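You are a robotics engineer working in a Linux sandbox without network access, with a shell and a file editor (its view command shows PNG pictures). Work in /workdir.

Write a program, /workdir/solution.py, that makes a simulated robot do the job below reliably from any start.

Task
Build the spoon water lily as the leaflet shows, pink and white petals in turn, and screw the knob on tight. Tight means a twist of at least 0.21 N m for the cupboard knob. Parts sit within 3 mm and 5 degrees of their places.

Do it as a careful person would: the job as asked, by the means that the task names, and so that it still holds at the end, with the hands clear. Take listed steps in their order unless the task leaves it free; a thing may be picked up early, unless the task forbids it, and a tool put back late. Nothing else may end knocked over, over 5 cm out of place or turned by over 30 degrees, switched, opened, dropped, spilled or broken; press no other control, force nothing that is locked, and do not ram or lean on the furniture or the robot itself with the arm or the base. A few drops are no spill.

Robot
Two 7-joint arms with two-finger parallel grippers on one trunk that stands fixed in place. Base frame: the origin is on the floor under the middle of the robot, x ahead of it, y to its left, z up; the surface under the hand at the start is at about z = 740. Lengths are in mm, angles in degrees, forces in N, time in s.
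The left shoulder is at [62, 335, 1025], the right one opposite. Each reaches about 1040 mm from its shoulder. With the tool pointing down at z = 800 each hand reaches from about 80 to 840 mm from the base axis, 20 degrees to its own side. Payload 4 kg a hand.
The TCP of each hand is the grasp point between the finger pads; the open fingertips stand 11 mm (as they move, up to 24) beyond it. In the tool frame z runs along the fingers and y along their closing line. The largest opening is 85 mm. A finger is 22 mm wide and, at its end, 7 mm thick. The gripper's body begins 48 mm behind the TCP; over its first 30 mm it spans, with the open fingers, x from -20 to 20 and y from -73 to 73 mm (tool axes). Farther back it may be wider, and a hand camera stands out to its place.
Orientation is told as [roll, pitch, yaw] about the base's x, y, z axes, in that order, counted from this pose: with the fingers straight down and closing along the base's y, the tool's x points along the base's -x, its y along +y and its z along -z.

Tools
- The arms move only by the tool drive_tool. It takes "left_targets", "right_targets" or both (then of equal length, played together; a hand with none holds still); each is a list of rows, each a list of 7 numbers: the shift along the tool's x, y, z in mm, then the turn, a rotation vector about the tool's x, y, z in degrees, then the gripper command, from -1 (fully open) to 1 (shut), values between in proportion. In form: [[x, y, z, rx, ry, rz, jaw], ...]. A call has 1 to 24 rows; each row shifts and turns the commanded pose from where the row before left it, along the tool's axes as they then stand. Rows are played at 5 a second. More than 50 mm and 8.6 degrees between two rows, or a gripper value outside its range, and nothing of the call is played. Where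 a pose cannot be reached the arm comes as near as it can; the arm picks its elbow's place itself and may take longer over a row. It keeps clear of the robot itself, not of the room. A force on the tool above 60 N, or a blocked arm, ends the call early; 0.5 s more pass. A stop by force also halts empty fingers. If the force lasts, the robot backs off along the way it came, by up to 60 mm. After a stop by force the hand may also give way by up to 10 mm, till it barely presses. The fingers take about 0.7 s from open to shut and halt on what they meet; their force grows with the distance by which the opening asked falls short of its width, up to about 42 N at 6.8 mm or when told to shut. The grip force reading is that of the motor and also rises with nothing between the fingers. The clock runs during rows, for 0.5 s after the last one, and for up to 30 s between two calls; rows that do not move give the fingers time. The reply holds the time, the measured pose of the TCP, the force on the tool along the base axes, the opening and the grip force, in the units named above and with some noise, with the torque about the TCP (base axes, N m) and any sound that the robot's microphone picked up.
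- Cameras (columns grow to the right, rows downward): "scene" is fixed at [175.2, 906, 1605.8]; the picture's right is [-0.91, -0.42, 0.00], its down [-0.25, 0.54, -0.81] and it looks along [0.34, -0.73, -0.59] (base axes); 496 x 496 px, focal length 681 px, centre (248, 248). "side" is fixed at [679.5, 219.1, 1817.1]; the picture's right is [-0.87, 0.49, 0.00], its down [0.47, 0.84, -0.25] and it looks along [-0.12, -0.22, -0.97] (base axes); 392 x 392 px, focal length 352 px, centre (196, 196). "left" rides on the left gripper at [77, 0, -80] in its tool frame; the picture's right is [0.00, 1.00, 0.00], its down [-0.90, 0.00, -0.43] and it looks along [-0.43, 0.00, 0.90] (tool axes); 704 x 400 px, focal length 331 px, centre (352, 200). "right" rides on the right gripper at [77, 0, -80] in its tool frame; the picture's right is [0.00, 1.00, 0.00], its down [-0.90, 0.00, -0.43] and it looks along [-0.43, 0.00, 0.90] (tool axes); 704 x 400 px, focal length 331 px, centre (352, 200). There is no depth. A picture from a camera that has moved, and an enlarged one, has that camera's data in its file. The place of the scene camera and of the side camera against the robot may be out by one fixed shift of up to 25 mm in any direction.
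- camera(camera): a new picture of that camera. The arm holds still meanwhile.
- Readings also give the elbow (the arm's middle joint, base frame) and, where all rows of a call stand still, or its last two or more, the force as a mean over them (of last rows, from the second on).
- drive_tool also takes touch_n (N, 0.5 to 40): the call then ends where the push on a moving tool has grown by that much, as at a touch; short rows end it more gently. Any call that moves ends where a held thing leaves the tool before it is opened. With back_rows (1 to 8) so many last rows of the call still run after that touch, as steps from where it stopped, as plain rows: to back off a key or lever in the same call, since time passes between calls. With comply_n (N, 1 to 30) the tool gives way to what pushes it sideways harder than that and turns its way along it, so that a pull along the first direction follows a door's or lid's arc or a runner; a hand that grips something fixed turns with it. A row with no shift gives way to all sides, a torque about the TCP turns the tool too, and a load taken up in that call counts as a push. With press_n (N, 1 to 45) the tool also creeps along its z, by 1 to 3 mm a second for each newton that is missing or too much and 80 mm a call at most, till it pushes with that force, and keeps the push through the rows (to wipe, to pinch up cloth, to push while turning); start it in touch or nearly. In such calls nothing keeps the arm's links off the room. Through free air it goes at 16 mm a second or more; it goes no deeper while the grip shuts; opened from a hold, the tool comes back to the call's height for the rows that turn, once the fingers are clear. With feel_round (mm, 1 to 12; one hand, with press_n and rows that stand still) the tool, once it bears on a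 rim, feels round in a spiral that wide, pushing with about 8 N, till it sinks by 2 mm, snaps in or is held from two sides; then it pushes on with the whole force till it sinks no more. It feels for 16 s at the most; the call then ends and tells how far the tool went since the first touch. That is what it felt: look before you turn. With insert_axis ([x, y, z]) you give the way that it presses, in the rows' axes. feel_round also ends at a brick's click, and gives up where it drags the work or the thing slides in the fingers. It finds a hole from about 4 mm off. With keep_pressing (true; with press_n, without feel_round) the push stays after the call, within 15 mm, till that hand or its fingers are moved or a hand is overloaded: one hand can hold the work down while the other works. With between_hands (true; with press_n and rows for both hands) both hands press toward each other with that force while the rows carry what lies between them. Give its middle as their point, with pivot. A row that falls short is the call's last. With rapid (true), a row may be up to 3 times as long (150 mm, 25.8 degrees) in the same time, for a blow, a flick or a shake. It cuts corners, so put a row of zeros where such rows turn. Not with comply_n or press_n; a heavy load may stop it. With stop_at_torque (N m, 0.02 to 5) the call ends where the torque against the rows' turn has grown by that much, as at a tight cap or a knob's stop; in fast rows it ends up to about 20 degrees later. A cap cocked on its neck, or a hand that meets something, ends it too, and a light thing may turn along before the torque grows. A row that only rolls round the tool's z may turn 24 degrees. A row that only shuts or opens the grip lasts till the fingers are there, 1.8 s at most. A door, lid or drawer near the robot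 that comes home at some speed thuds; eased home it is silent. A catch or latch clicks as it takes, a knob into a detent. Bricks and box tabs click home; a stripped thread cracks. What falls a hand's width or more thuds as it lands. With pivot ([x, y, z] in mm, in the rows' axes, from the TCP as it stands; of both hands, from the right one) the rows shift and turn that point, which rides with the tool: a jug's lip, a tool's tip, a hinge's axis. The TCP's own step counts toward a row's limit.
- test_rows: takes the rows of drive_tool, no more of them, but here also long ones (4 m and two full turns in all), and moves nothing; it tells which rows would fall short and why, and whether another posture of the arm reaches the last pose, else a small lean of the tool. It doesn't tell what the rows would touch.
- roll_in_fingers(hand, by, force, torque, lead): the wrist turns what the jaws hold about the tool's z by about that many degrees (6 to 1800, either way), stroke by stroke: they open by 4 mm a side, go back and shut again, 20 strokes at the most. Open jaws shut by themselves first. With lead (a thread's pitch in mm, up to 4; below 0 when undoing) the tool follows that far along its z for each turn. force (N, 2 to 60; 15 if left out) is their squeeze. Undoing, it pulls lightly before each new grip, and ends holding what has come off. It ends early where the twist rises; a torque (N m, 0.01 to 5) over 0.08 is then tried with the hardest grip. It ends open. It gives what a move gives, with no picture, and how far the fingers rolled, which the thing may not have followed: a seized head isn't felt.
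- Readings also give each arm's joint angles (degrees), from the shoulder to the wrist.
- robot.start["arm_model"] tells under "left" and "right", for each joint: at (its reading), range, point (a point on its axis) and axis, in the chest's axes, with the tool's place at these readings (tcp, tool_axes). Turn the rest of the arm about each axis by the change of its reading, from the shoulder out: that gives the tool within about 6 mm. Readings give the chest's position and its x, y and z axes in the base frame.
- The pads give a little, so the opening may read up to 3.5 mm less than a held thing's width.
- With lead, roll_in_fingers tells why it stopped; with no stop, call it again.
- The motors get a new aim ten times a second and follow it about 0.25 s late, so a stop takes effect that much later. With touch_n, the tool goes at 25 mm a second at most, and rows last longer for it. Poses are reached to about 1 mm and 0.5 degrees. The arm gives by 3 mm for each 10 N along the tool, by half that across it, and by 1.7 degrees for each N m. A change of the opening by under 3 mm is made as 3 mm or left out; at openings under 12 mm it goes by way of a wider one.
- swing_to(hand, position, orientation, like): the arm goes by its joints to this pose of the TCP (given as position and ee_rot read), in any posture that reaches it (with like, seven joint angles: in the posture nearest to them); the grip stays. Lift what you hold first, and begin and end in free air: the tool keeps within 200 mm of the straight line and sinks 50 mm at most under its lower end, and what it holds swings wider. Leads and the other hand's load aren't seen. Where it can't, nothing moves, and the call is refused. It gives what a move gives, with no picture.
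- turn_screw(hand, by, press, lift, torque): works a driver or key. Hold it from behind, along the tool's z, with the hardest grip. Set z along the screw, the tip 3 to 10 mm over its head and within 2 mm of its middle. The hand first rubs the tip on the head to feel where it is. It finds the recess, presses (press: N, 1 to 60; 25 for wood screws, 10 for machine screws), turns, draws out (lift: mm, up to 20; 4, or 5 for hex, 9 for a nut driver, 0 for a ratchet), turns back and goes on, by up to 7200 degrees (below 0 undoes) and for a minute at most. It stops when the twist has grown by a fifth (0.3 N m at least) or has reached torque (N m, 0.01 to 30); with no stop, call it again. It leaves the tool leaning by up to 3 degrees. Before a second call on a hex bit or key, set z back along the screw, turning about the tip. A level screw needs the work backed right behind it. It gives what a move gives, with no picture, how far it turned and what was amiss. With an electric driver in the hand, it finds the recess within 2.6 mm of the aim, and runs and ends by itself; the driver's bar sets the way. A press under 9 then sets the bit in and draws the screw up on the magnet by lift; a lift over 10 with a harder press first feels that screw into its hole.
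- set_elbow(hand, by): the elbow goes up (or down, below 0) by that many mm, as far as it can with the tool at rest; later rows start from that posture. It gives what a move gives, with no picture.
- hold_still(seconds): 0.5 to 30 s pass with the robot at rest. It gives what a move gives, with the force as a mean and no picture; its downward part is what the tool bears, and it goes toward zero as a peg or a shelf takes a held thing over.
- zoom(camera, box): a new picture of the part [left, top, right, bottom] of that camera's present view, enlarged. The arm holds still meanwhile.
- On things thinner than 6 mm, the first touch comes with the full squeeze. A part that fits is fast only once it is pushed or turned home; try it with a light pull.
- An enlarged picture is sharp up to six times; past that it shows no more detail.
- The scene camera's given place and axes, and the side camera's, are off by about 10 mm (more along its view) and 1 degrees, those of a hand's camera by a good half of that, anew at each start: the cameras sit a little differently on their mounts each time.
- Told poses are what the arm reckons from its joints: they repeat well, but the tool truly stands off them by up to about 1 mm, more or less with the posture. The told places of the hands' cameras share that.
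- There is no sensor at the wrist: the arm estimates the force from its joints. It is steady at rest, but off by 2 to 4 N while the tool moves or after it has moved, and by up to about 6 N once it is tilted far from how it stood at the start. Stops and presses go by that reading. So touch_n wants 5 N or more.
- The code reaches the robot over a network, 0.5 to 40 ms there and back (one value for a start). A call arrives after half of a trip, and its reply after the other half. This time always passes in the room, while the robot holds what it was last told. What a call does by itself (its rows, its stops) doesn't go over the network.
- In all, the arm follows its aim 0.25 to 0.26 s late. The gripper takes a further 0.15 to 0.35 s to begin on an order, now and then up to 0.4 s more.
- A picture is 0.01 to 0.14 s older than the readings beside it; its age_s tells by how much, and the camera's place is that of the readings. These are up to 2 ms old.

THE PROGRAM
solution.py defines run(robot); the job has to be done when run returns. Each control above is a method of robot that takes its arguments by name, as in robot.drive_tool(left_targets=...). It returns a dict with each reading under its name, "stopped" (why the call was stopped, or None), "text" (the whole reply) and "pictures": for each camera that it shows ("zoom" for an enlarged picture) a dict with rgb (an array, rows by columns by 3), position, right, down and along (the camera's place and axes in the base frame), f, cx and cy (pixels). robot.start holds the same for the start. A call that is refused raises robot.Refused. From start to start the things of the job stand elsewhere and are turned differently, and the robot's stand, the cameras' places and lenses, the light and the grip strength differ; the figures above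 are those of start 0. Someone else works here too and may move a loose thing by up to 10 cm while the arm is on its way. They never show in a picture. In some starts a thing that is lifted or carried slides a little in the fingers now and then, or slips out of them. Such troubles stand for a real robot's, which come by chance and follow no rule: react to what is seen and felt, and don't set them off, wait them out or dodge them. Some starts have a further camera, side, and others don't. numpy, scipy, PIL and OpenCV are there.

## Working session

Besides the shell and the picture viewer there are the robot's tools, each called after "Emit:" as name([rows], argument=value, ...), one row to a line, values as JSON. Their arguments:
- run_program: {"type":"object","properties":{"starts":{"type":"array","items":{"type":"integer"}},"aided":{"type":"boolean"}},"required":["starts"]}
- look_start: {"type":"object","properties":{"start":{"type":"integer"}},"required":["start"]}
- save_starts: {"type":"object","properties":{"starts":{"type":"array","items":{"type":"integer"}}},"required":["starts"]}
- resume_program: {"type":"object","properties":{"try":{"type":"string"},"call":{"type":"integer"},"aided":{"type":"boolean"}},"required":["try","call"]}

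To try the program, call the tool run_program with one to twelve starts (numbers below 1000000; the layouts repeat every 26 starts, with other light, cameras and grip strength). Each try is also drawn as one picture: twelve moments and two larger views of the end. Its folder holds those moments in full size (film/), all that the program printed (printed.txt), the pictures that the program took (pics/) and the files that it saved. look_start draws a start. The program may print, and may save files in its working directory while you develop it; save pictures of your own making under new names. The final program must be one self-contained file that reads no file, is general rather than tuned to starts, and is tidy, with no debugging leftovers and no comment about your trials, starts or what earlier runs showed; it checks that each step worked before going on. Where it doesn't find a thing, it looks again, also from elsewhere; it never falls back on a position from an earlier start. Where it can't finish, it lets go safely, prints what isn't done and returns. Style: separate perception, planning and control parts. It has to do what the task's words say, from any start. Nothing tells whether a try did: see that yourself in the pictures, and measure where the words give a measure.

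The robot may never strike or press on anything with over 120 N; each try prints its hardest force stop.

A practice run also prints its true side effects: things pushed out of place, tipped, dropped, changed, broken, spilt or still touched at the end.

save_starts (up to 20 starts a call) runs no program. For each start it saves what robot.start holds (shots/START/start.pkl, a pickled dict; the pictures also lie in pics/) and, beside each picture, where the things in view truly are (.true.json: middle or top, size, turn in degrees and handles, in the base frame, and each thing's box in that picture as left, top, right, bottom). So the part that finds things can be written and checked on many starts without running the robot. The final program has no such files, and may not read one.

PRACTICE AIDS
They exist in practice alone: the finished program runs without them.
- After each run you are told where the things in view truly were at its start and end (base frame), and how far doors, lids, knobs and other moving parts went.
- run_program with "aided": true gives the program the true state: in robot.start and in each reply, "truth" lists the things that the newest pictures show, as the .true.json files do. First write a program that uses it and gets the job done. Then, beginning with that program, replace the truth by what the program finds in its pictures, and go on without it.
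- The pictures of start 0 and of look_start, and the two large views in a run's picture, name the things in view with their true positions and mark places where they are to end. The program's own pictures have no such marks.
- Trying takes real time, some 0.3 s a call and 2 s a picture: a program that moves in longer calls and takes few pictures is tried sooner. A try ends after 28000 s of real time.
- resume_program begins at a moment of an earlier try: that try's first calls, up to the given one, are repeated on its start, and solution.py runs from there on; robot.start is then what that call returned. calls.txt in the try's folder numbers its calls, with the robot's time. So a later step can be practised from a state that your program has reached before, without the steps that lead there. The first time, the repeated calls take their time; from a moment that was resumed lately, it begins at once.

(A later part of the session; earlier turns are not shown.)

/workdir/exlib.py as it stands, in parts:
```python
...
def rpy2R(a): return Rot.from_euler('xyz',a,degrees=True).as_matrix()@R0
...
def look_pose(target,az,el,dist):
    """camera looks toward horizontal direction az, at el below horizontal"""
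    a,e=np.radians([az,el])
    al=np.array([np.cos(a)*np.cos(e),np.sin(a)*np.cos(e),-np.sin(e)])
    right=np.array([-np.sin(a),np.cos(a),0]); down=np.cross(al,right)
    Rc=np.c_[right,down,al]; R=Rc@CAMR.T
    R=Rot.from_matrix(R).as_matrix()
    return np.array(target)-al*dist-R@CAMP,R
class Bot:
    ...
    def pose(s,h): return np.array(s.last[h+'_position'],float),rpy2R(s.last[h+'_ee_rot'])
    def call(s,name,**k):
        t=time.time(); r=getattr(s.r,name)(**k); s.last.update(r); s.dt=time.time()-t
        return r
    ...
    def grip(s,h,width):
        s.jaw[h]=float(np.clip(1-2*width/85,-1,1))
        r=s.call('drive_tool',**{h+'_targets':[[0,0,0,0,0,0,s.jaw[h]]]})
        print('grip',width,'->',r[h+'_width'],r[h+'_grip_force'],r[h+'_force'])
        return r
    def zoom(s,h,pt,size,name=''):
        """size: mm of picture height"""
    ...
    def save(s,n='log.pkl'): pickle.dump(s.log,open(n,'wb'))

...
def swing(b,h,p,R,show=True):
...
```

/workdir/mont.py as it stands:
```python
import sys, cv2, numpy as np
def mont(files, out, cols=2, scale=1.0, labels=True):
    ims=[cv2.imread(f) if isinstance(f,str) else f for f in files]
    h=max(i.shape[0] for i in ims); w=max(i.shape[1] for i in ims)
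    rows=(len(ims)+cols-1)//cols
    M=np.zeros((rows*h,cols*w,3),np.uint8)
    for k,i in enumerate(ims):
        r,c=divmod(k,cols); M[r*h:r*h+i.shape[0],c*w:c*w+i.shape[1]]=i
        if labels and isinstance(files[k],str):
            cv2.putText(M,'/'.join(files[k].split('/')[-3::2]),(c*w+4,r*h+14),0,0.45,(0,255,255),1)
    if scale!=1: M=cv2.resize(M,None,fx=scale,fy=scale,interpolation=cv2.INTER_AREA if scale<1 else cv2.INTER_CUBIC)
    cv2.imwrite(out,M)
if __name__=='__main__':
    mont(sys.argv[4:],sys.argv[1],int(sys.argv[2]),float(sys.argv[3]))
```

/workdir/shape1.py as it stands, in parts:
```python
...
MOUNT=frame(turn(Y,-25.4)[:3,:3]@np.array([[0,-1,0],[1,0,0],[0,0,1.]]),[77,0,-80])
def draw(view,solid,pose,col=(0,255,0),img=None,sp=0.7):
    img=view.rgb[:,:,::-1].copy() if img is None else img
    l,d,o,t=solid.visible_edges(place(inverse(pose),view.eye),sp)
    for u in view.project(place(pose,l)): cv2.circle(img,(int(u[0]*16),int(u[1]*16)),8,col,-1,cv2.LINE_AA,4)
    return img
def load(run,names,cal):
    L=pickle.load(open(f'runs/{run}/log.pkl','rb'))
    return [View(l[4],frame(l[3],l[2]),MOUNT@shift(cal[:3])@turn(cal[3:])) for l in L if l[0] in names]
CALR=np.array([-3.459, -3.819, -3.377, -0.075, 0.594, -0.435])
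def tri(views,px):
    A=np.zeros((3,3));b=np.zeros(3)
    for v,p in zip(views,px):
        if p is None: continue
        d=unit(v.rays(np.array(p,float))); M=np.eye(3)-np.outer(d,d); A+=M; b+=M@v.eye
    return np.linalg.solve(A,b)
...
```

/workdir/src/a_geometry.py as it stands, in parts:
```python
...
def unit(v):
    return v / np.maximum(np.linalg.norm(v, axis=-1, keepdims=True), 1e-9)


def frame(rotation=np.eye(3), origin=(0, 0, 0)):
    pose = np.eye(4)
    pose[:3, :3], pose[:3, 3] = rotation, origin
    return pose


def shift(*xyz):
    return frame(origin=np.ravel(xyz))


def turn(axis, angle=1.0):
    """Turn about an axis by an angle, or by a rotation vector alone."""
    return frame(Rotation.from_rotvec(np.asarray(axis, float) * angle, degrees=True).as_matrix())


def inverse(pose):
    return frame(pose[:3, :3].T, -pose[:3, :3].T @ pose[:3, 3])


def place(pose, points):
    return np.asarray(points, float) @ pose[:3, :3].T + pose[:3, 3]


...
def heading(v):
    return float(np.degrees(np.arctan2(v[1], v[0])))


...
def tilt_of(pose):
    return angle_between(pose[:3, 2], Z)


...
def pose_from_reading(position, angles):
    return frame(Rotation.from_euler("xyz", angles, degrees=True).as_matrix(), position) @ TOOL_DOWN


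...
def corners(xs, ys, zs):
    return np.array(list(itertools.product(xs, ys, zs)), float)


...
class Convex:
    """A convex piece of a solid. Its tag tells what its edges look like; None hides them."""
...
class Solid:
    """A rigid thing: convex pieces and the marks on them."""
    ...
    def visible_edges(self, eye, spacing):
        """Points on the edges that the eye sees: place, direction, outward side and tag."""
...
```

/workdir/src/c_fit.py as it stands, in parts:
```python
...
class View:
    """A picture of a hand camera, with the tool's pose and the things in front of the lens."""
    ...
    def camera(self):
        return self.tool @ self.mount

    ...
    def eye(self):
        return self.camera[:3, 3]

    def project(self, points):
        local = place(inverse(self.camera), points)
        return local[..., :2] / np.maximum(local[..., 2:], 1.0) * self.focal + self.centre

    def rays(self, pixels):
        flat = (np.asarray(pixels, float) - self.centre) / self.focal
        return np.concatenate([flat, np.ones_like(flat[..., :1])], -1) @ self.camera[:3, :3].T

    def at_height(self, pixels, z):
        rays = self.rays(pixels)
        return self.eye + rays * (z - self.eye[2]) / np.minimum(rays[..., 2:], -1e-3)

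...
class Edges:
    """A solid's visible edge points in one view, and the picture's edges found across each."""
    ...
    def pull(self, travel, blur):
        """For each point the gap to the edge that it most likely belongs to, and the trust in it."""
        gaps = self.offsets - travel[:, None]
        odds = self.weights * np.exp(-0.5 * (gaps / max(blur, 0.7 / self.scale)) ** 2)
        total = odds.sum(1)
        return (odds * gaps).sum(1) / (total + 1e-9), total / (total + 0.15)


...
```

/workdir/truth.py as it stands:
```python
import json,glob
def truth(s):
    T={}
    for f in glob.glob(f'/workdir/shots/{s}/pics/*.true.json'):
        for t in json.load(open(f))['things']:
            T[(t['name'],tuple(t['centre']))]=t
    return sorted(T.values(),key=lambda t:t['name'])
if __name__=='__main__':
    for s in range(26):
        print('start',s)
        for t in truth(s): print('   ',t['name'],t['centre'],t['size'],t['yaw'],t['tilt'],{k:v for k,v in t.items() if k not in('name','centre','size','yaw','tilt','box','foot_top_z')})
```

```bash
cd /workdir; cat > shape2.py <<'EOF'
from shape1 import *
import sys
from scipy.spatial import cKDTree
def spoon(w,t,c,wt,tt,h,al,ls,lw,ww,bx,bz,be,lb,wb,egg,sag,lip,depth,tag='white'):
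    """origin: tang tip; x toward the bowl; z up."""
    S=shift(0,0,h)@turn(Y,-al)
    half=np.tan(np.radians(45-al/2))*t/2
    cut=1.3
    tang=np.vstack([corners([-tt/2,tt/2],[-wt/2,wt/2],[0]),corners([-t/2,t/2],[-w/2,w/2],[c]),corners([-t/2],[-w/2,w/2],[h+half-cut*1.5]),corners([t/2],[-w/2,w/2],[h-half]),place(S,corners([-half+cut*1.5,half+0.3],[-w/2,w/2],[t/2]))])
    s1=place(S,np.vstack([corners([half],[-w/2,w/2],[-t/2,t/2]),corners([lw+.2],[-ww/2,ww/2],[-t/2,t/2])]))
    s2=place(S,np.vstack([corners([ls],[-w/2,w/2],[-t/2,t/2]),corners([lw-.2],[-ww/2,ww/2],[-t/2,t/2])]))
    B=S@shift(bx+lb/2,0,bz)@turn(Y,-be)
    a=np.linspace(0,2*np.pi,28,endpoint=False); u=np.cos(a); v=np.sin(a)*(1-egg*u)
    lay=[np.c_[r*u*lb/2,r*v*wb/2,z+sag*(r*u)**2] for r,z in [(1,0),(1,-lip),(.75,-lip-depth*(1-.75**2)),(.4,-lip-depth*(1-.16))]]
    return Solid([Convex(tang,'steel'),Convex(s1,'steel'),Convex(s2,'steel'),Convex(place(B,np.vstack(lay)),tag)])
def optimise(V,P,T0,free,tag,calfree,cal):
    names=list(P); x=np.r_[[P[k] for k in free],np.zeros(6),np.zeros(6)]
    def build(x):
        Q=dict(P); Q.update(zip(free,x)); n=len(free)
        c=cal+calfree*x[n+6:]
        for v in V: v.mount=MOUNT@shift(c[:3])@turn(c[3:])
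        return Q,spoon(**Q,tag=tag),T0@shift(x[n:n+3])@turn(x[n+3:n+6]),c
    for blur in (1,0.6,0.4,0.25,0.2,0.2):
        Q,s,T,c=build(x); tg=[]
        for v in V:
            e=Edges(v,s,T,3*blur+.3,spacing=0.8); g,tr=e.pull(np.zeros(len(e.local)),blur); k=tr>.4
            tg.append((e.pixels+e.normals*(g*e.scale)[:,None],e.normals,e.scale,k))
        def res(x):
            Q,s,T,c=build(x); r=[]
            for v,(px,nr,sc,k) in zip(V,tg):
                l,d,o,t=s.visible_edges(place(inverse(T),v.eye),0.3); U=v.project(place(T,l)); D=unit(v.project(place(T,l+.1*d))-U)
                dd,i=cKDTree(U).query(px[k]); N=D[i][:,::-1]*[1,-1]; N*=np.sign((N*nr[k]).sum(1))[:,None]
                r.append(((px[k]-U[i])*N).sum(1)/sc)
            n=len(free)
            return np.r_[np.concatenate(r),(x[:n]-[P[k] for k in free])*0.1,(x[n+6:n+9])*0.05,x[n+9:]*.3,x[n:n+6]*.01]
        for it in range(2):
            r0=res(x); J=np.stack([(res(x+.05*e)-res(x-.05*e))/.1 for e in np.eye(len(x))],1); J[np.abs(J)>3]=0
            w=1/(1+(r0/(blur*.6))**2); w[-len(x):]=1
            x=x-np.linalg.solve(J.T*w@J+1e-3*np.eye(len(x)),J.T*w@r0)
        Q,s,T,c=build(x); print(blur,np.median(np.abs(r0)).round(3),{k:round(float(Q[k]),2) for k in free},c,T[:3,3],'tilt',tilt_of(T).__round__(2),flush=True)
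    print('size',np.ptp(s.points,axis=0),'lowest',[place(T,p.points)[:,2].min().round(2) for p in s.pieces])
    return Q,s,T
if __name__=='__main__':
  if sys.argv[1]=='soup':
    V=load('006_start0',['soup'],np.zeros(6)); V.pop(3); cal=np.array([-6.87,0.74,-3.53,0.33,-0.48,0.13])
    P=dict(w=10,t=3,c=3,wt=6.5,tt=1,h=20.5,al=13,ls=28,lw=15,ww=7.5,bx=25,bz=0,be=0,lb=55,wb=38,egg=.12,sag=0,lip=1.5,depth=6)
    T0=shift(414,233,740)@turn(Z,-74)@shift(-44,0,0)@turn(Y,23.4)
    Q,s,T=optimise(V,P,T0,[k for k in P if k not in('wb','depth')],'white',1,cal)
  else:
    V=load('007_start0',['tea'],CALR)
    P=dict(w=8,t=3,c=3,wt=5,tt=1,h=20.5,al=13,ls=20,lw=11,ww=6,bx=18,bz=0,be=0,lb=41,wb=28,egg=.12,sag=0,lip=1.5,depth=4.5)
    a=tri(V[:3],[(152+812-800,192),(152+1226-1200,182),(152+176,35)]); b=tri(V[:3],[(152+995-800,236),(152+1394-1200,243),(152+215,244)]); print(a,b)
    T0=shift(a)@turn(Z,heading(b-a))@turn(Y,28.3)
    Q,s,T=optimise(V,P,T0,[k for k in P if k not in('wb',)],'purple',0.3,CALR)
  mont([draw(v,s,T,sp=1.2) for v in V[:6]],f'v/{sys.argv[1]}.png',2)
EOF
(time python3 shape2.py soup > v/soup.txt 2>&1) 2>&1 | grep real &  python3 shape2.py tea > v/tea.txt 2>&1; wait; tail -n 3 v/soup.txt v/tea.txt
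```

```text
real	0m17.989s
==> v/soup.txt <==
0.2 0.129 {'w': 10.08, 't': 2.68, 'c': 2.25, 'wt': 7.14, 'tt': 0.88, 'h': 19.87, 'al': 13.21, 'ls': 28.54, 'lw': 14.95, 'ww': 7.12, 'bx': 24.36, 'bz': 0.76, 'be': 0.18, 'lb': 55.9, 'egg': 0.0, 'sag': -0.01, 'lip': 0.79} [-6.61  1.14 -3.72  0.41 -0.57 -0.23] [401.92 275.13 739.49] tilt 22.93
0.2 0.126 {'w': 10.07, 't': 2.67, 'c': 2.25, 'wt': 7.38, 'tt': 0.89, 'h': 19.87, 'al': 13.3, 'ls': 28.5, 'lw': 14.95, 'ww': 7.13, 'bx': 24.25, 'bz': 0.71, 'be': 0.03, 'lb': 55.93, 'egg': -0.01, 'sag': -0.05, 'lip': 0.78} [-6.62  1.13 -3.66  0.42 -0.58 -0.25] [401.91 275.08 739.46] tilt 22.95
size [79.38 38.   38.98] lowest [np.float64(739.27), np.float64(753.89), np.float64(751.64), np.float64(742.09)]

==> v/tea.txt <==
0.2 0.098 {'w': 8.01, 't': 2.77, 'c': 3.04, 'wt': 5.35, 'tt': 1.43, 'h': 19.13, 'al': 13.06, 'ls': 20.72, 'lw': 11.76, 'ww': 5.61, 'bx': 17.64, 'bz': 0.62, 'be': -0.08, 'lb': 41.26, 'egg': 0.11, 'sag': 0.44, 'lip': 1.27, 'depth': 5.25} [-3.34 -3.82  2.42 -0.03  0.57 -0.47] [ 507.35 -300.05  738.68] tilt 27.5
0.2 0.089 {'w': 8.04, 't': 2.82, 'c': 3.01, 'wt': 5.3, 'tt': 1.3, 'h': 19.23, 'al': 13.23, 'ls': 20.81, 'lw': 11.88, 'ww': 5.61, 'bx': 17.77, 'bz': 0.69, 'be': -0.14, 'lb': 41.44, 'egg': 0.12, 'sag': 0.31, 'lip': 1.35, 'depth': 5.3} [-3.33 -3.83  1.11 -0.05  0.57 -0.45] [ 507.16 -300.04  738.74] tilt 27.6
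size [59.14 28.04 33.71] lowest [np.float64(738.42), np.float64(751.39), np.float64(749.22), np.float64(739.26)]
```

```bash
cd /workdir; python3 - <<'EOF'
import cv2,numpy as np
a=cv2.imread('v/soup.png'); b=cv2.imread('v/tea.png'); cv2.imwrite('v/a.png',np.vstack([a[:800],b]))
EOF
```

```text
(no output)
```

View /workdir/v/a.png

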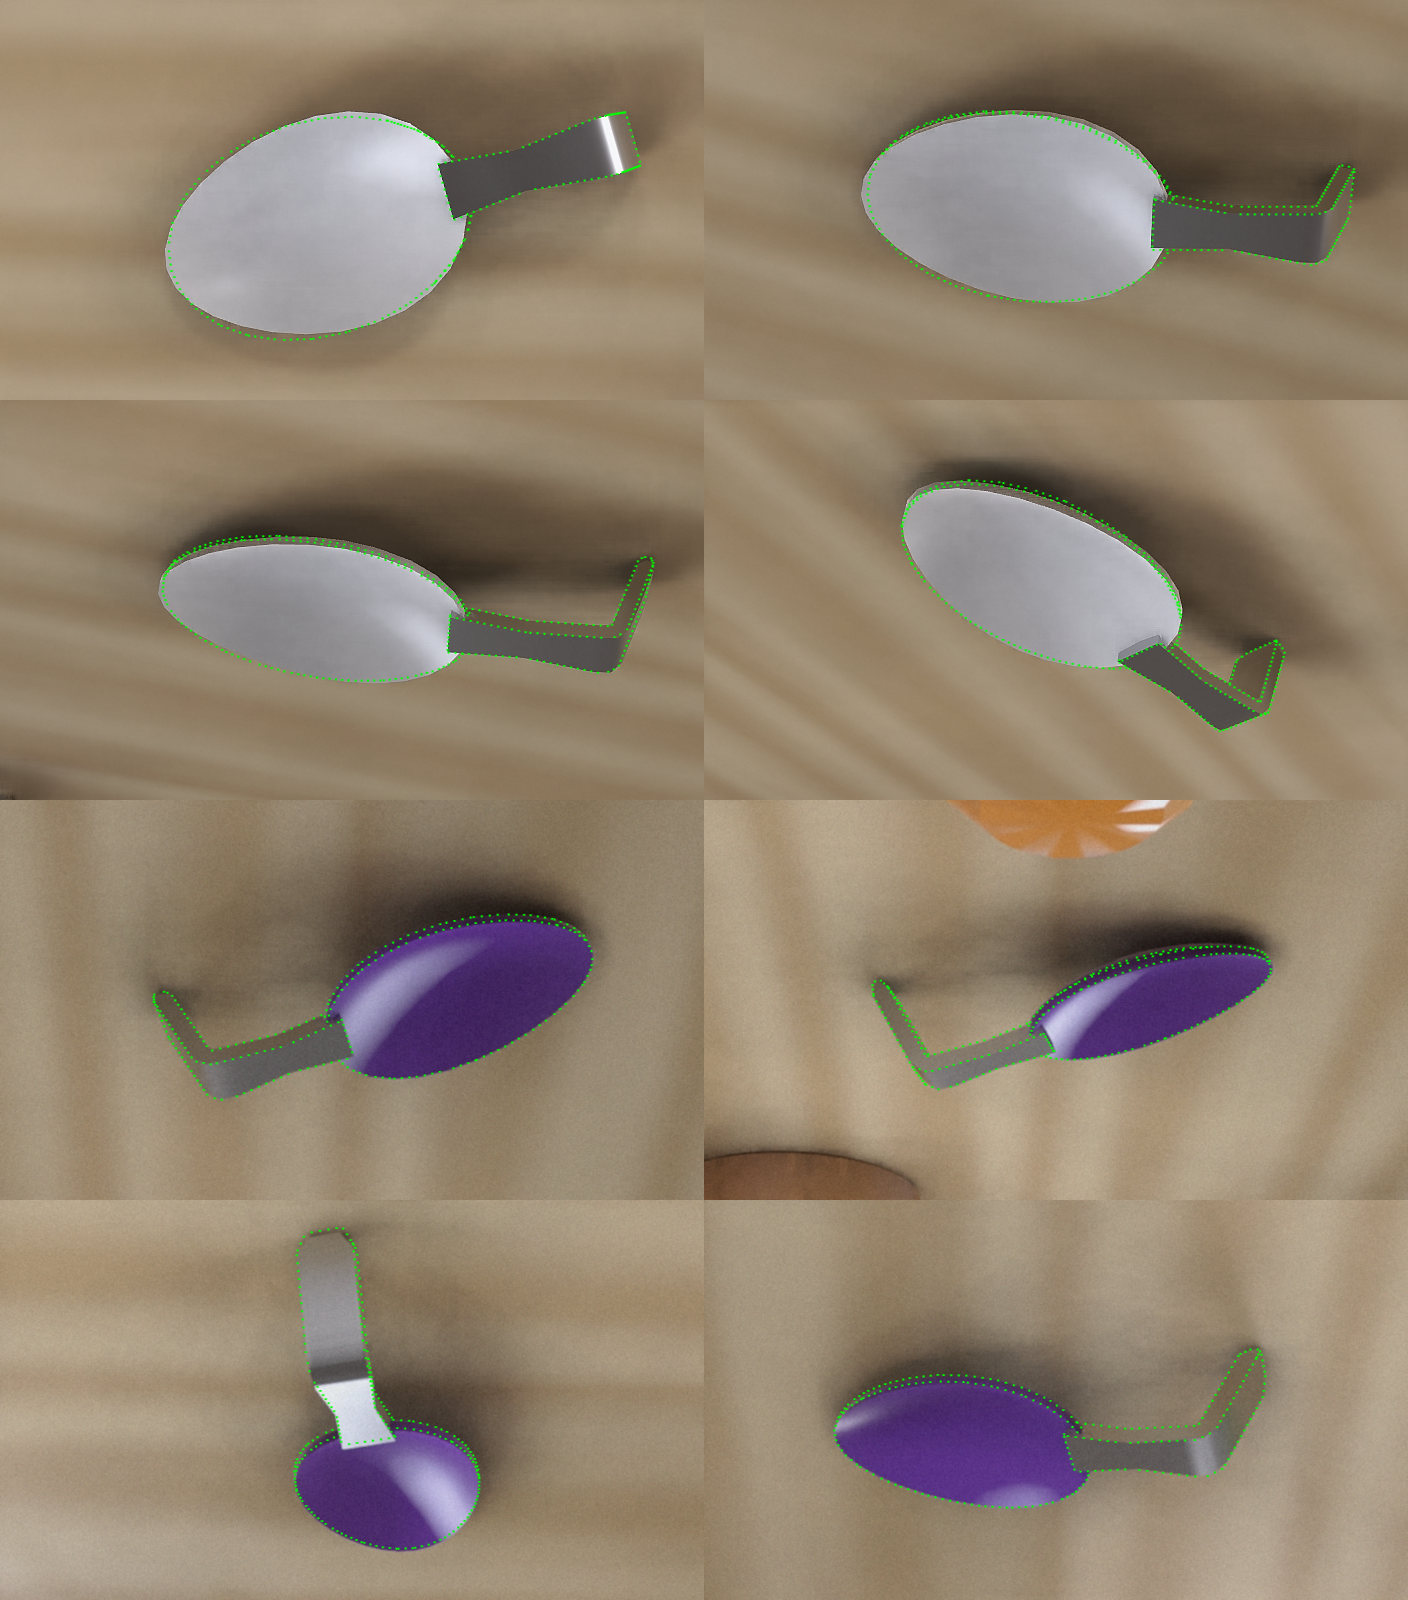

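```bash
cd /workdir; sed -i 's/(1-egg\*u)/(1-0.1*egg*u)/; s/egg=.12/egg=1.2/g' shape2.py; python3 shape2.py soup > v/soup.txt 2>&1 &  python3 shape2.py tea > v/tea.txt 2>&1; wait; tail -qn 2 v/soup.txt v/tea.txt
cat > shape3.py <<'EOF'
from shape1 import *
def rv(v,px,c):
    """point on the vertical plane through c facing the camera -> (r,z)"""
    n=v.eye-c; n[2]=0; n=unit(n); d=v.rays(np.array(px,float)); P=v.eye+d*((c-v.eye)@n)/(d@n); return np.array([np.linalg.norm((P-c)[:2]),P[2]])
L=load('007_start0',['large','small','tin','knob','tea','disc','stand','rod'],CALR)
o=lambda i,x,y:(152+x%400,y%400)
c=tri([L[11],L[12],L[13]],[o(11,1401,1011),o(12,205,1395),o(13,602,1393)]); print('tin hole',c)
print('tin rim',rv(L[13],o(13,426,1419),c),rv(L[13],o(13,779,1421),c),'floor',rv(L[13],o(13,466,1390),c),rv(L[13],o(13,740,1390),c))
print('tin top view',np.linalg.norm(L[11].at_height([o(11,1267,1011),o(11,1534,1011),o(11,1390,1011),o(11,1412,1011)],741)[:,:2]-c[:2],axis=1))
c=tri([L[8],L[9],L[10]],[o(8,200,1019),o(9,605,1101),o(10,1003,1117)]); print('small hole',c)
print(rv(L[10],o(10,943,1116),c),rv(L[10],o(10,865,1000),c))
c=tri([L[21],L[22]],[o(21,1399,676),o(22,200,1164)]); print('rod top',c)
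for n,p in [('rod foot',(199,927)),('boss edge',(129,921)),('boss edge',(269,921)),('base edge',(37,884)),('base edge',(360,888)),('thread',(199,1131))]: print(n,rv(L[22],o(22,*p),c))
print([rv(L[23],o(23,*p),c) for p in [(581,983),(617,983),(580,1050),(588,1059),(610,1059)]])
c=tri([L[14],L[15]],[o(14,172,274),o(15,594,287)]); print('knob top',c)
print([rv(L[15],o(15,*p),c) for p in [(541,135),(648,135),(500,190),(688,190),(500,245),(688,245),(525,280),(660,280),(552,160)]])
v=L[20]; 
for z in (748,750,752,754):
    c=v.at_height(o(20,1036,645),z); print(z,c,rv(v,o(20,863,630),c),rv(v,o(20,1011,645),c), v.at_height([o(20,1036,469)],739.5)-c)
EOF
python3 shape3.py
cat > ex3.py <<'EOF'
def run(robot):
    b=Bot(robot)
    # right hand shown to the left camera
    for yaw,w in [(90,85),(90,10),(180,10),(135,30)]:
        swing(b,'right',[480,-150,950],rpy2R([0,0,yaw])); b.grip('right',w)
        p,R=look_pose([480,-150,1030],-90,12,420)
        swing(b,'left',p,R); b.call('hold_still',seconds=0.5)
        b.zoom('left',[480,-150,1040],260,'grip'); b.log.append(('tool',b.pose('right'),b.last['right_width']))
        r=robot.camera(camera='right'); b.log.append(('own','right',*b.pose('right'),r['pictures']['right']))
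    for k in range(4):
        r=b.call('drive_tool',right_targets=[[0,0,0,0,0,0,b.jaw['right']]]); print(r['time_s'],r['right_position'],r['right_ee_rot'])
    for k in range(6):
        r=b.call('drive_tool',right_targets=[[0.3,0,0,0,0,0,b.jaw['right']]]); print(r['time_s'],r['right_position'],r['right_ee_rot'],r['right_force'])
    for k in range(2):
        r=b.call('drive_tool',right_targets=[[0,0,30*(1-2*k),0,0,0,b.jaw['right']]]); print(r['time_s'],r['right_position'],r['right_ee_rot'],r['right_force'])
        for j in range(2):
            r=b.call('hold_still',seconds=0.5); print(' ',r['time_s'],r['right_position'],r['right_ee_rot'],r['right_force'])
    print(r['text'][-300:])
    print(robot.test_rows(right_targets=[[0,0,0,0,0,300,0]])['text'])
    b.save()
EOF
cat exlib.py ex3.py > solution.py
```

```text
0.2 0.086 {'w': 10.11, 't': 2.77, 'c': 2.45, 'wt': 6.72, 'tt': 0.75, 'h': 19.95, 'al': 13.63, 'ls': 28.6, 'lw': 15.47, 'ww': 7.13, 'bx': 25.49, 'bz': 1.06, 'be': 0.25, 'lb': 55.72, 'egg': 1.61, 'sag': -0.05, 'lip': 1.56} [-6.9   1.24 -5.06  0.44 -0.5  -0.34] [401.73 275.31 739.35] tilt 23.05
size [80.41 38.38 40.19] lowest [np.float64(739.19), np.float64(753.76), np.float64(751.64), np.float64(741.72)]
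0.2 0.076 {'w': 8.07, 't': 2.83, 'c': 2.85, 'wt': 5.05, 'tt': 1.17, 'h': 19.27, 'al': 13.48, 'ls': 20.88, 'lw': 11.83, 'ww': 5.61, 'bx': 18.04, 'bz': 0.68, 'be': -0.49, 'lb': 41.46, 'egg': 1.42, 'sag': 0.22, 'lip': 1.4, 'depth': 5.27} [-3.42 -3.71 -0.01 -0.05  0.58 -0.48] [ 507.05 -300.09  738.87] tilt 27.68
size [59.42 28.16 33.84] lowest [np.float64(738.58), np.float64(751.59), np.float64(749.41), np.float64(739.38)]
tin hole [ 396.7  -260.04  740.86]
tin rim [ 57.54 750.73] [ 57.95 751.27] floor [ 45.03 740.18] [ 45.85 740.06]
tin top view [45.44 44.98  3.95  3.65]
small hole [ 479.21 -406.97  781.86]
[ 11.39 781.57] [ 27.63 756.28]
rod top [ 653.9  -133.19  850.41]
rod foot [  0.02 761.22]
boss edge [ 25.9  758.69]
boss edge [ 25.87 758.66]
base edge [ 61.05 742.7 ]
base edge [ 60.59 744.37]
thread [  0.01 839.14]
[array([  2.64, 838.8 ]), array([  3.07, 838.8 ]), array([  2.76, 849.66]), array([  1.5 , 851.09]), array([  1.93, 851.09])]
knob top [ 538.57 -195.61  765.84]
[array([  9.42, 738.67]), array([  8.54, 738.48]), array([ 16.  , 748.96]), array([ 15.15, 748.63]), array([ 15.71, 758.91]), array([ 15.04, 758.58]), array([ 11.47, 765.06]), array([ 10.43, 764.84]), array([  7.49, 743.33])]
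748 [ 813.27 -508.74  748.  ] [ 26.85 744.82] [  3.85 747.94] [[-32.58  -0.82  -8.5 ]]
750 [ 810.25 -508.85  750.  ] [ 26.51 746.86] [  3.81 749.94] [[-29.56  -0.71 -10.5 ]]
752 [ 807.23 -508.95  752.  ] [ 26.18 748.9 ] [  3.76 751.95] [[-26.54  -0.61 -12.5 ]]
754 [ 804.21 -509.06  754.  ] [ 25.84 750.94] [  3.71 753.95] [[-23.51  -0.5  -14.5 ]]
```

Emit:
run_program(starts=[0])

```text
start 0: the program ran to its end; ended at 47 s after 41 calls; force stops 0; side effects: none; picture: runs/008_start0/film.png
truly, at the start (base frame, mm): lily stand middle [654.0, -133.0, 795.0], turned -77.0 degrees; tart tin middle [396.0, -260.0, 748.0], turned -119.0 degrees; large hub middle [503.0, -536.0, 756.0], turned 174.0 degrees; soup spoon middle [414.0, 233.0, 743.0], turned -74.0 degrees; soup spoon middle [589.0, 327.0, 743.0], turned -172.0 degrees; soup spoon middle [501.0, -61.0, 743.0], turned -147.0 degrees; soup spoon middle [524.0, 128.0, 743.0], turned -85.0 degrees; soup spoon middle [662.0, 211.0, 763.0], turned -110.0 degrees; soup spoon middle [759.0, 260.0, 743.0], turned 110.0 degrees; soup spoon middle [822.0, 147.0, 743.0], turned 163.0 degrees; soup spoon middle [736.0, 2.0, 743.0], turned 116.0 degrees; small hub middle [479.0, -406.0, 761.0], turned -51.0 degrees; teaspoon middle [729.0, -423.0, 760.0], turned -156.0 degrees; teaspoon middle [721.0, -294.0, 760.0], turned -86.0 degrees; teaspoon middle [868.0, -415.0, 742.0], turned 50.0 degrees; teaspoon middle [768.0, -370.0, 742.0], turned 12.0 degrees
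truly, at the end (base frame, mm): lily stand middle [654.0, -133.0, 795.0], turned -77.0 degrees; tart tin middle [396.0, -260.0, 748.0], turned -119.0 degrees; large hub middle [503.0, -536.0, 756.0], turned 174.0 degrees; soup spoon middle [414.0, 233.0, 743.0], turned -74.0 degrees; soup spoon middle [589.0, 327.0, 743.0], turned -172.0 degrees; soup spoon middle [501.0, -61.0, 743.0], turned -147.0 degrees; soup spoon middle [524.0, 128.0, 743.0], turned -85.0 degrees; soup spoon middle [662.0, 211.0, 763.0], turned -110.0 degrees; soup spoon middle [759.0, 260.0, 743.0], turned 110.0 degrees; soup spoon middle [822.0, 147.0, 743.0], turned 163.0 degrees; soup spoon middle [736.0, 2.0, 743.0], turned 116.0 degrees; small hub middle [479.0, -406.0, 761.0], turned -51.0 degrees; teaspoon middle [729.0, -423.0, 760.0], turned -156.0 degrees; teaspoon middle [721.0, -294.0, 760.0], turned -86.0 degrees; teaspoon middle [868.0, -415.0, 742.0], turned 50.0 degrees; teaspoon middle [768.0, -370.0, 742.0], turned 12.0 degrees
0.39] 0.12 q [ -9.  18.   0.  92. -52.  85. -69.] dq [ 2. -0.  2.  0. -1.  1.  1.] 
zoom grip 0.5 642.4
right swing t 17.2 dt 0.4 err [-0.2  0.  -0.3] 0.24 q [  23.   25.    0.   93.   -0.   62. -113.] dq [ 1. -0.  1.  0. -0. -0.  0.] 
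grip 10 -> 10.0 0.0 [-1.6, 1.1, 1.3]
left swing t 19.4 dt 0.3 err [ 0.   -0.08 -0.01] 0.24 q [ -9.  18.   0.  92. -52.  85. -69.] dq [ 2.  0.  2.  0. -1.  1.  1.] 
zoom grip 0.6 642.4
right swing t 25.7 dt 2.1 err [ 0.2 -0.4  0.6] 0.14 q [ 23.  25.   0.  93.  -0.  62. -23.] dq [-0. -0. -0. -0.  0.  0.  0.] 
grip 10 -> 10.0 0.2 [-1.8, 1.3, -1.1]
left swing t 27.1 dt 0.3 err [ 0.   -0.18 -0.01] 0.24 q [ -9.  18.   0.  92. -52.  85. -69.] dq [ 2.  0.  2.  0. -1.  1.  1.] 
zoom grip 0.5 642.4
right swing t 31.2 dt 1.2 err [-0.3 -0.1  0.3] 0.30 q [ 23.  25.   0.  93.  -0.  62. -68.] dq [ 0. -0.  1.  0. -1. -0.  1.] 
grip 30 -> 30.0 0.1 [-2.9, 1.1, 0.3]
left swing t 33.0 dt 0.4 err [ 0.   -0.18 -0.01] 0.24 q [ -9.  18.   0.  92. -52.  85. -69.] dq [ 2.  0.  2.  0. -1.  1.  1.] 
zoom grip 0.5 642.4
34.8 [479.7, -150.1, 950.3] [-0.2, -0.2, 135.1]
35.5 [479.7, -150.0, 950.3] [-0.2, -0.2, 135.1]
36.2 [479.7, -150.0, 950.3] [-0.2, -0.2, 135.1]
36.9 [479.7, -150.1, 950.3] [-0.2, -0.2, 135.1]
37.6 [479.7, -150.1, 950.3] [-0.2, -0.2, 135.1] [-2.9, 1.0, 0.2]
38.4 [479.7, -150.1, 950.3] [-0.2, -0.2, 135.1] [-2.9, 1.0, 0.2]
39.1 [480.3, -151.0, 950.2] [-0.2, -0.2, 135.1] [-2.5, 1.4, -0.4]
39.8 [480.2, -151.0, 950.2] [-0.2, -0.2, 135.1] [-2.6, 1.5, -0.4]
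40.5 [481.2, -150.6, 950.3] [-0.2, -0.2, 135.1] [-2.6, 2.7, -0.8]
41.2 [481.8, -151.6, 950.2] [-0.2, -0.2, 135.1] [-2.9, 2.7, 0.4]
41.9 [481.4, -151.7, 919.5] [-0.1, -0.2, 135.1] [-2.5, 2.0, 1.2]
  42.9 [481.1, -151.8, 920.0] [-0.2, -0.1, 135.1] [-2.6, 2.0, 0.6]
  43.9 [481.1, -151.8, 919.9] [-0.2, -0.2, 135.1] [-2.5, 2.1, 0.8]
44.6 [480.8, -151.8, 950.1] [-0.2, -0.1, 135.1] [-0.2, 2.5, -0.9]
  45.7 [480.9, -151.7, 949.6] [-0.2, -0.2, 135.1] [-0.2, 2.5, -0.7]
  46.7 [480.9, -151.7, 949.7] [-0.2, -0.2, 135.1] [-0.1, 2.5, -0.8]
e: [-0.19, 2.52, -0.84]
right_ft_torque: [-0.25, 0.05, -0.07]
right_width: 30.0
right_grip_force: 0.0
right_joint angles: [23.2, 25.1, 0.8, 92.7, -0.6, 62.1, -67.0]
right_elbow: [226.0, -265.0, 1406.1]
chest position: [0.1, 0.1, 1024.9]
chest axes: [[1.0, 0.0, 0.0], [0.0, 1.0, 0.0], [0.0, 0.0, 1.0]]
right hand would fall short: row 1 (row 1: joint 6, 7 at its end (1 is at the shoulder); short by 2.0 mm and 130.0 degrees; another posture of the arm reaches the last pose)
```

```bash
cd /workdir; cat > grip1.py <<'EOF'
from shape1 import *
L=pickle.load(open('runs/008_start0/log.pkl','rb'))
CALL=np.array([-6.9,1.24,-5.06,0.44,-0.5,-0.34])
ims=[]
for k in range(0,12,3):
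    l=L[k]; v=View(l[4],frame(l[3],l[2]),MOUNT@shift(CALL[:3])@turn(CALL[3:])); T=frame(L[k+1][1][1],L[k+1][1][0])
    # rectify on the tool plane that faces the camera
    n=T[:3,:3].T@(v.eye-T[:3,3]); ax=Y if abs(n[0])>abs(n[1]) else X
    s=2.5; u,w=np.meshgrid(np.arange(-130,130,1/s),np.arange(-220,40,1/s))
    P=u[...,None]*ax+w[...,None]*Z; px=v.project(place(T,P)).astype(np.float32)
    im=cv2.remap(v.rgb[:,:,::-1].copy(),px[...,0],px[...,1],cv2.INTER_CUBIC); im=(255*(im/255.)**.6).astype(np.uint8)
    for a in range(-120,130,20): cv2.line(im,(int((a+130)*s),0),(int((a+130)*s),12),(0,255,255)); cv2.putText(im,str(a),(int((a+130)*s)-12,24),0,.35,(0,255,255))
    for a in range(-200,40,20): cv2.putText(im,str(a),(0,int((a+220)*s)+4),0,.35,(0,255,255))
    for a in range(-120,130,20):
        for b in range(-200,40,20): cv2.circle(im,(int((a+130)*s),int((b+220)*s)),1,(0,255,0),-1)
    print(k,ax,n,L[k+1][2]); ims.append(im)
mont(ims[:3]+[cv2.resize(np.vstack([L[k][4]['rgb'][:,:,::-1] for k in (2,5)]),(572,650))],'v/a.png',2)
EOF
python3 grip1.py
```

```text
0 [0. 1. 0.] [-415.09    6.73 -170.25] 85.2
3 [0. 1. 0.] [-415.09    6.73 -170.25] 10.0
6 [1. 0. 0.] [  -7.3  -415.9  -167.96] 10.0
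9 [0. 1. 0.] [-298.41 -290.24 -166.85] 30.0
```

View /workdir/v/a.png

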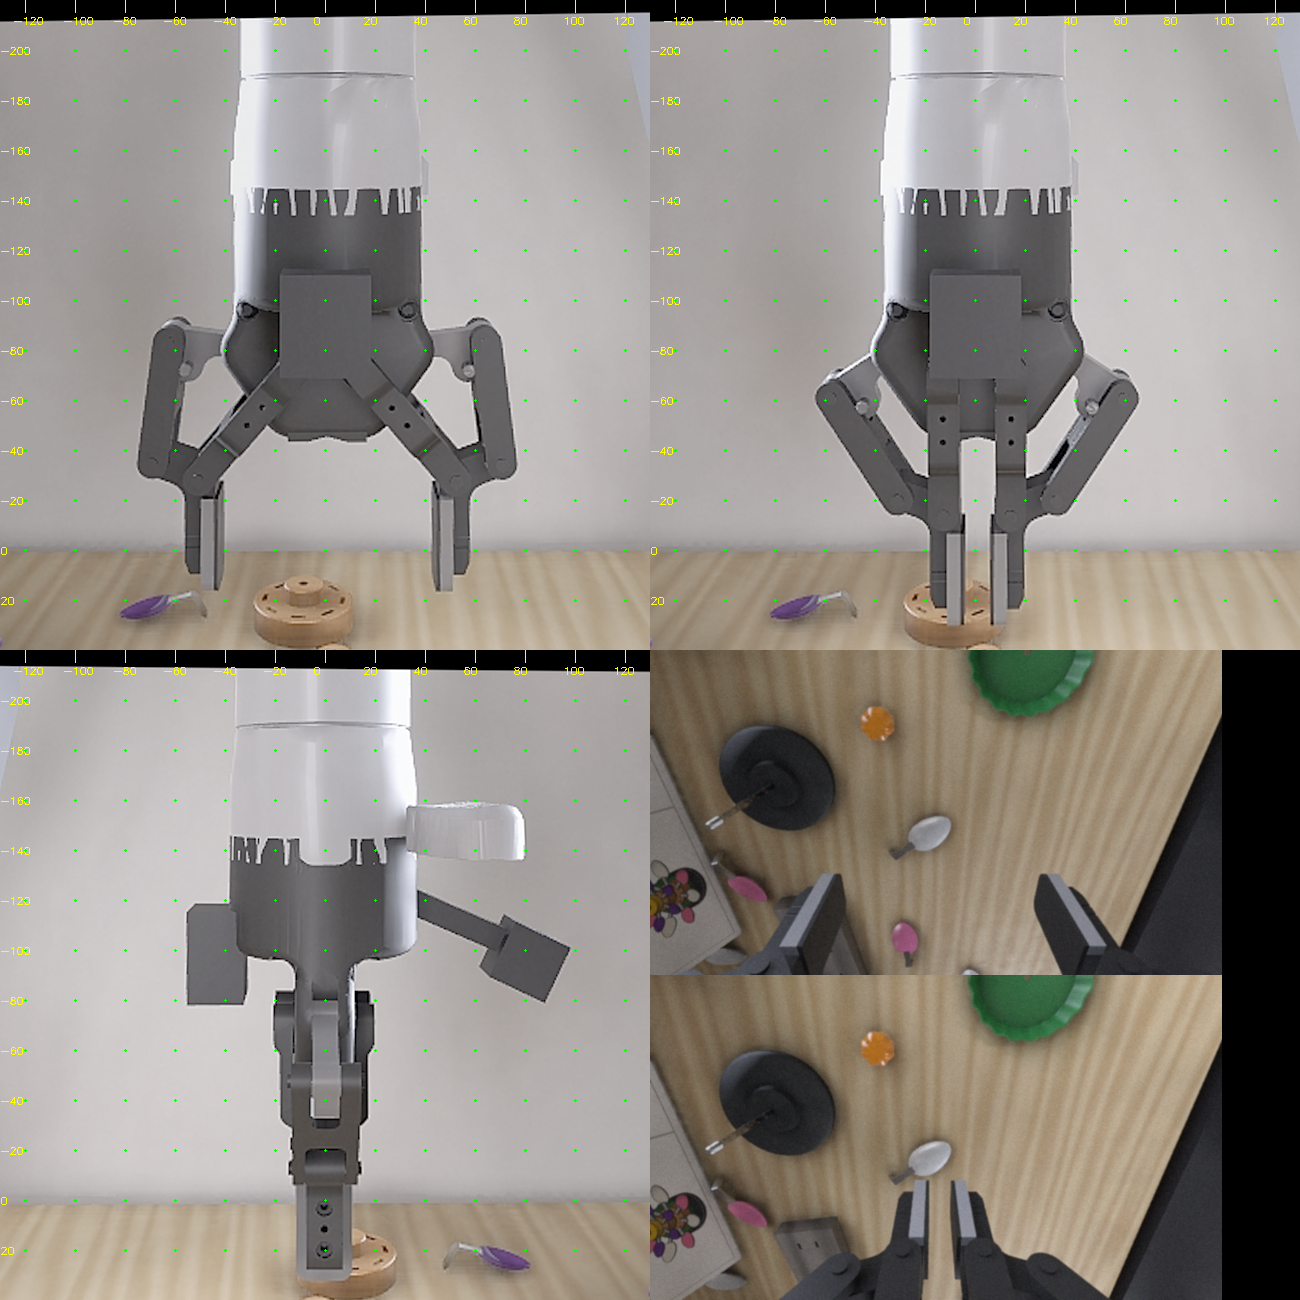

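```bash
cd /workdir
cat > col1.py <<'EOF'
from shape1 import *
from truth import truth
import json,collections
D=collections.defaultdict(list)
for s in range(26):
    st=pickle.load(open(f'shots/{s}/start.pkl','rb'))
    for h in ('left','right'):
        v=View(st['pictures'][h],pose_from_reading(st[h+'_position'],st[h+'_ee_rot']),MOUNT)
        g=np.stack(np.meshgrid(np.arange(0,704,4.),np.arange(0,270,4.)),-1).reshape(-1,2); P=v.at_height(g,740); ok=(P[:,0]>330)&(P[:,0]<740)&(abs(P[:,1])<520)
        t=v.tones[g[ok,1].astype(int),g[ok,0].astype(int)]; ref=np.median(t,0); D['table'].append(ref); D['tablespread'].append(np.percentile(t,90,axis=0)-np.percentile(t,10,axis=0))
        for th in json.load(open(f'shots/{s}/pics/000_{h}.true.json'))['things']:
            if 'box' not in th: continue
            b=th['box']
            if b[3]>272 or b[0]<2 or b[2]>702 or b[1]<2: continue
            T=shift(th['centre'])@turn(Z,th['yaw']); n=th['name']
            loc={'soup spoon':[18,0,2],'teaspoon':[14,0,2],'tart tin':[20,0,-7],'large hub':[0,22,4],'small hub':[0,20,0],'lily stand':[0,42,-45]}[n]
            u=v.project(place(T,loc)); box=v.project(T[:3,3])
            x,y=int(u[0]),int(u[1]); c=np.median(v.tones[y-2:y+3,x-2:x+3].reshape(-1,3),0)-ref
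            if n=='soup spoon': n='pink' if c[1]>0.15 else 'white'
            D[n].append(c)
for k,d in D.items():
    d=np.array(d); print(k,len(d)); [print('   ',n,np.percentile(d[:,i],[0,5,50,95,100])) for i,n in enumerate(('light','red','yellow'))]
EOF
python3 col1.py; python3 mont.py v/a.png 3 0.7 shots/{2,9,11,22,24,13}/pics/000_{left,right}.png
```

```text
table 52
    light [4.84 4.89 5.09 5.29 5.41]
    red [0.07 0.08 0.13 0.16 0.2 ]
    yellow [0.19 0.22 0.29 0.37 0.41]
tablespread 52
    light [0.42 0.45 0.63 0.77 0.79]
    red [0.05 0.05 0.08 0.14 0.17]
    yellow [0.11 0.14 0.21 0.27 0.28]
tart tin 28
    light [-0.76 -0.74 -0.54 -0.3  -0.28]
    red [-0.77 -0.76 -0.69 -0.47 -0.38]
    yellow [-0.21 -0.2  -0.09 -0.06 -0.05]
white 92
    light [-0.32 -0.14  0.13  0.33  0.4 ]
    red [-0.13 -0.12 -0.1  -0.07 -0.01]
    yellow [-0.33 -0.29 -0.25 -0.21 -0.18]
pink 90
    light [-0.39 -0.26 -0.1   0.1   0.26]
    red [0.15 0.27 0.41 0.44 0.46]
    yellow [-0.31 -0.27 -0.24 -0.21 -0.16]
lily stand 20
    light [-1.12 -0.98 -0.84 -0.57 -0.44]
    red [-0.15 -0.14 -0.12 -0.1  -0.06]
    yellow [-0.34 -0.32 -0.27 -0.24 -0.22]
large hub 24
    light [-0.67 -0.58 -0.25 -0.09  0.02]
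    red [0.11 0.12 0.13 0.18 0.19]
    yellow [0.12 0.12 0.17 0.24 0.25]
small hub 16
    light [-0.59 -0.49 -0.25  0.01  0.03]
    red [-0.03 -0.01  0.13  0.18  0.19]
    yellow [-0.08 -0.04  0.17  0.23  0.25]
teaspoon 84
    light [-0.74 -0.67 -0.47 -0.16  0.15]
    red [-0.02  0.03  0.26  0.36  0.38]
    yellow [-0.83 -0.8  -0.7  -0.25 -0.01]
```

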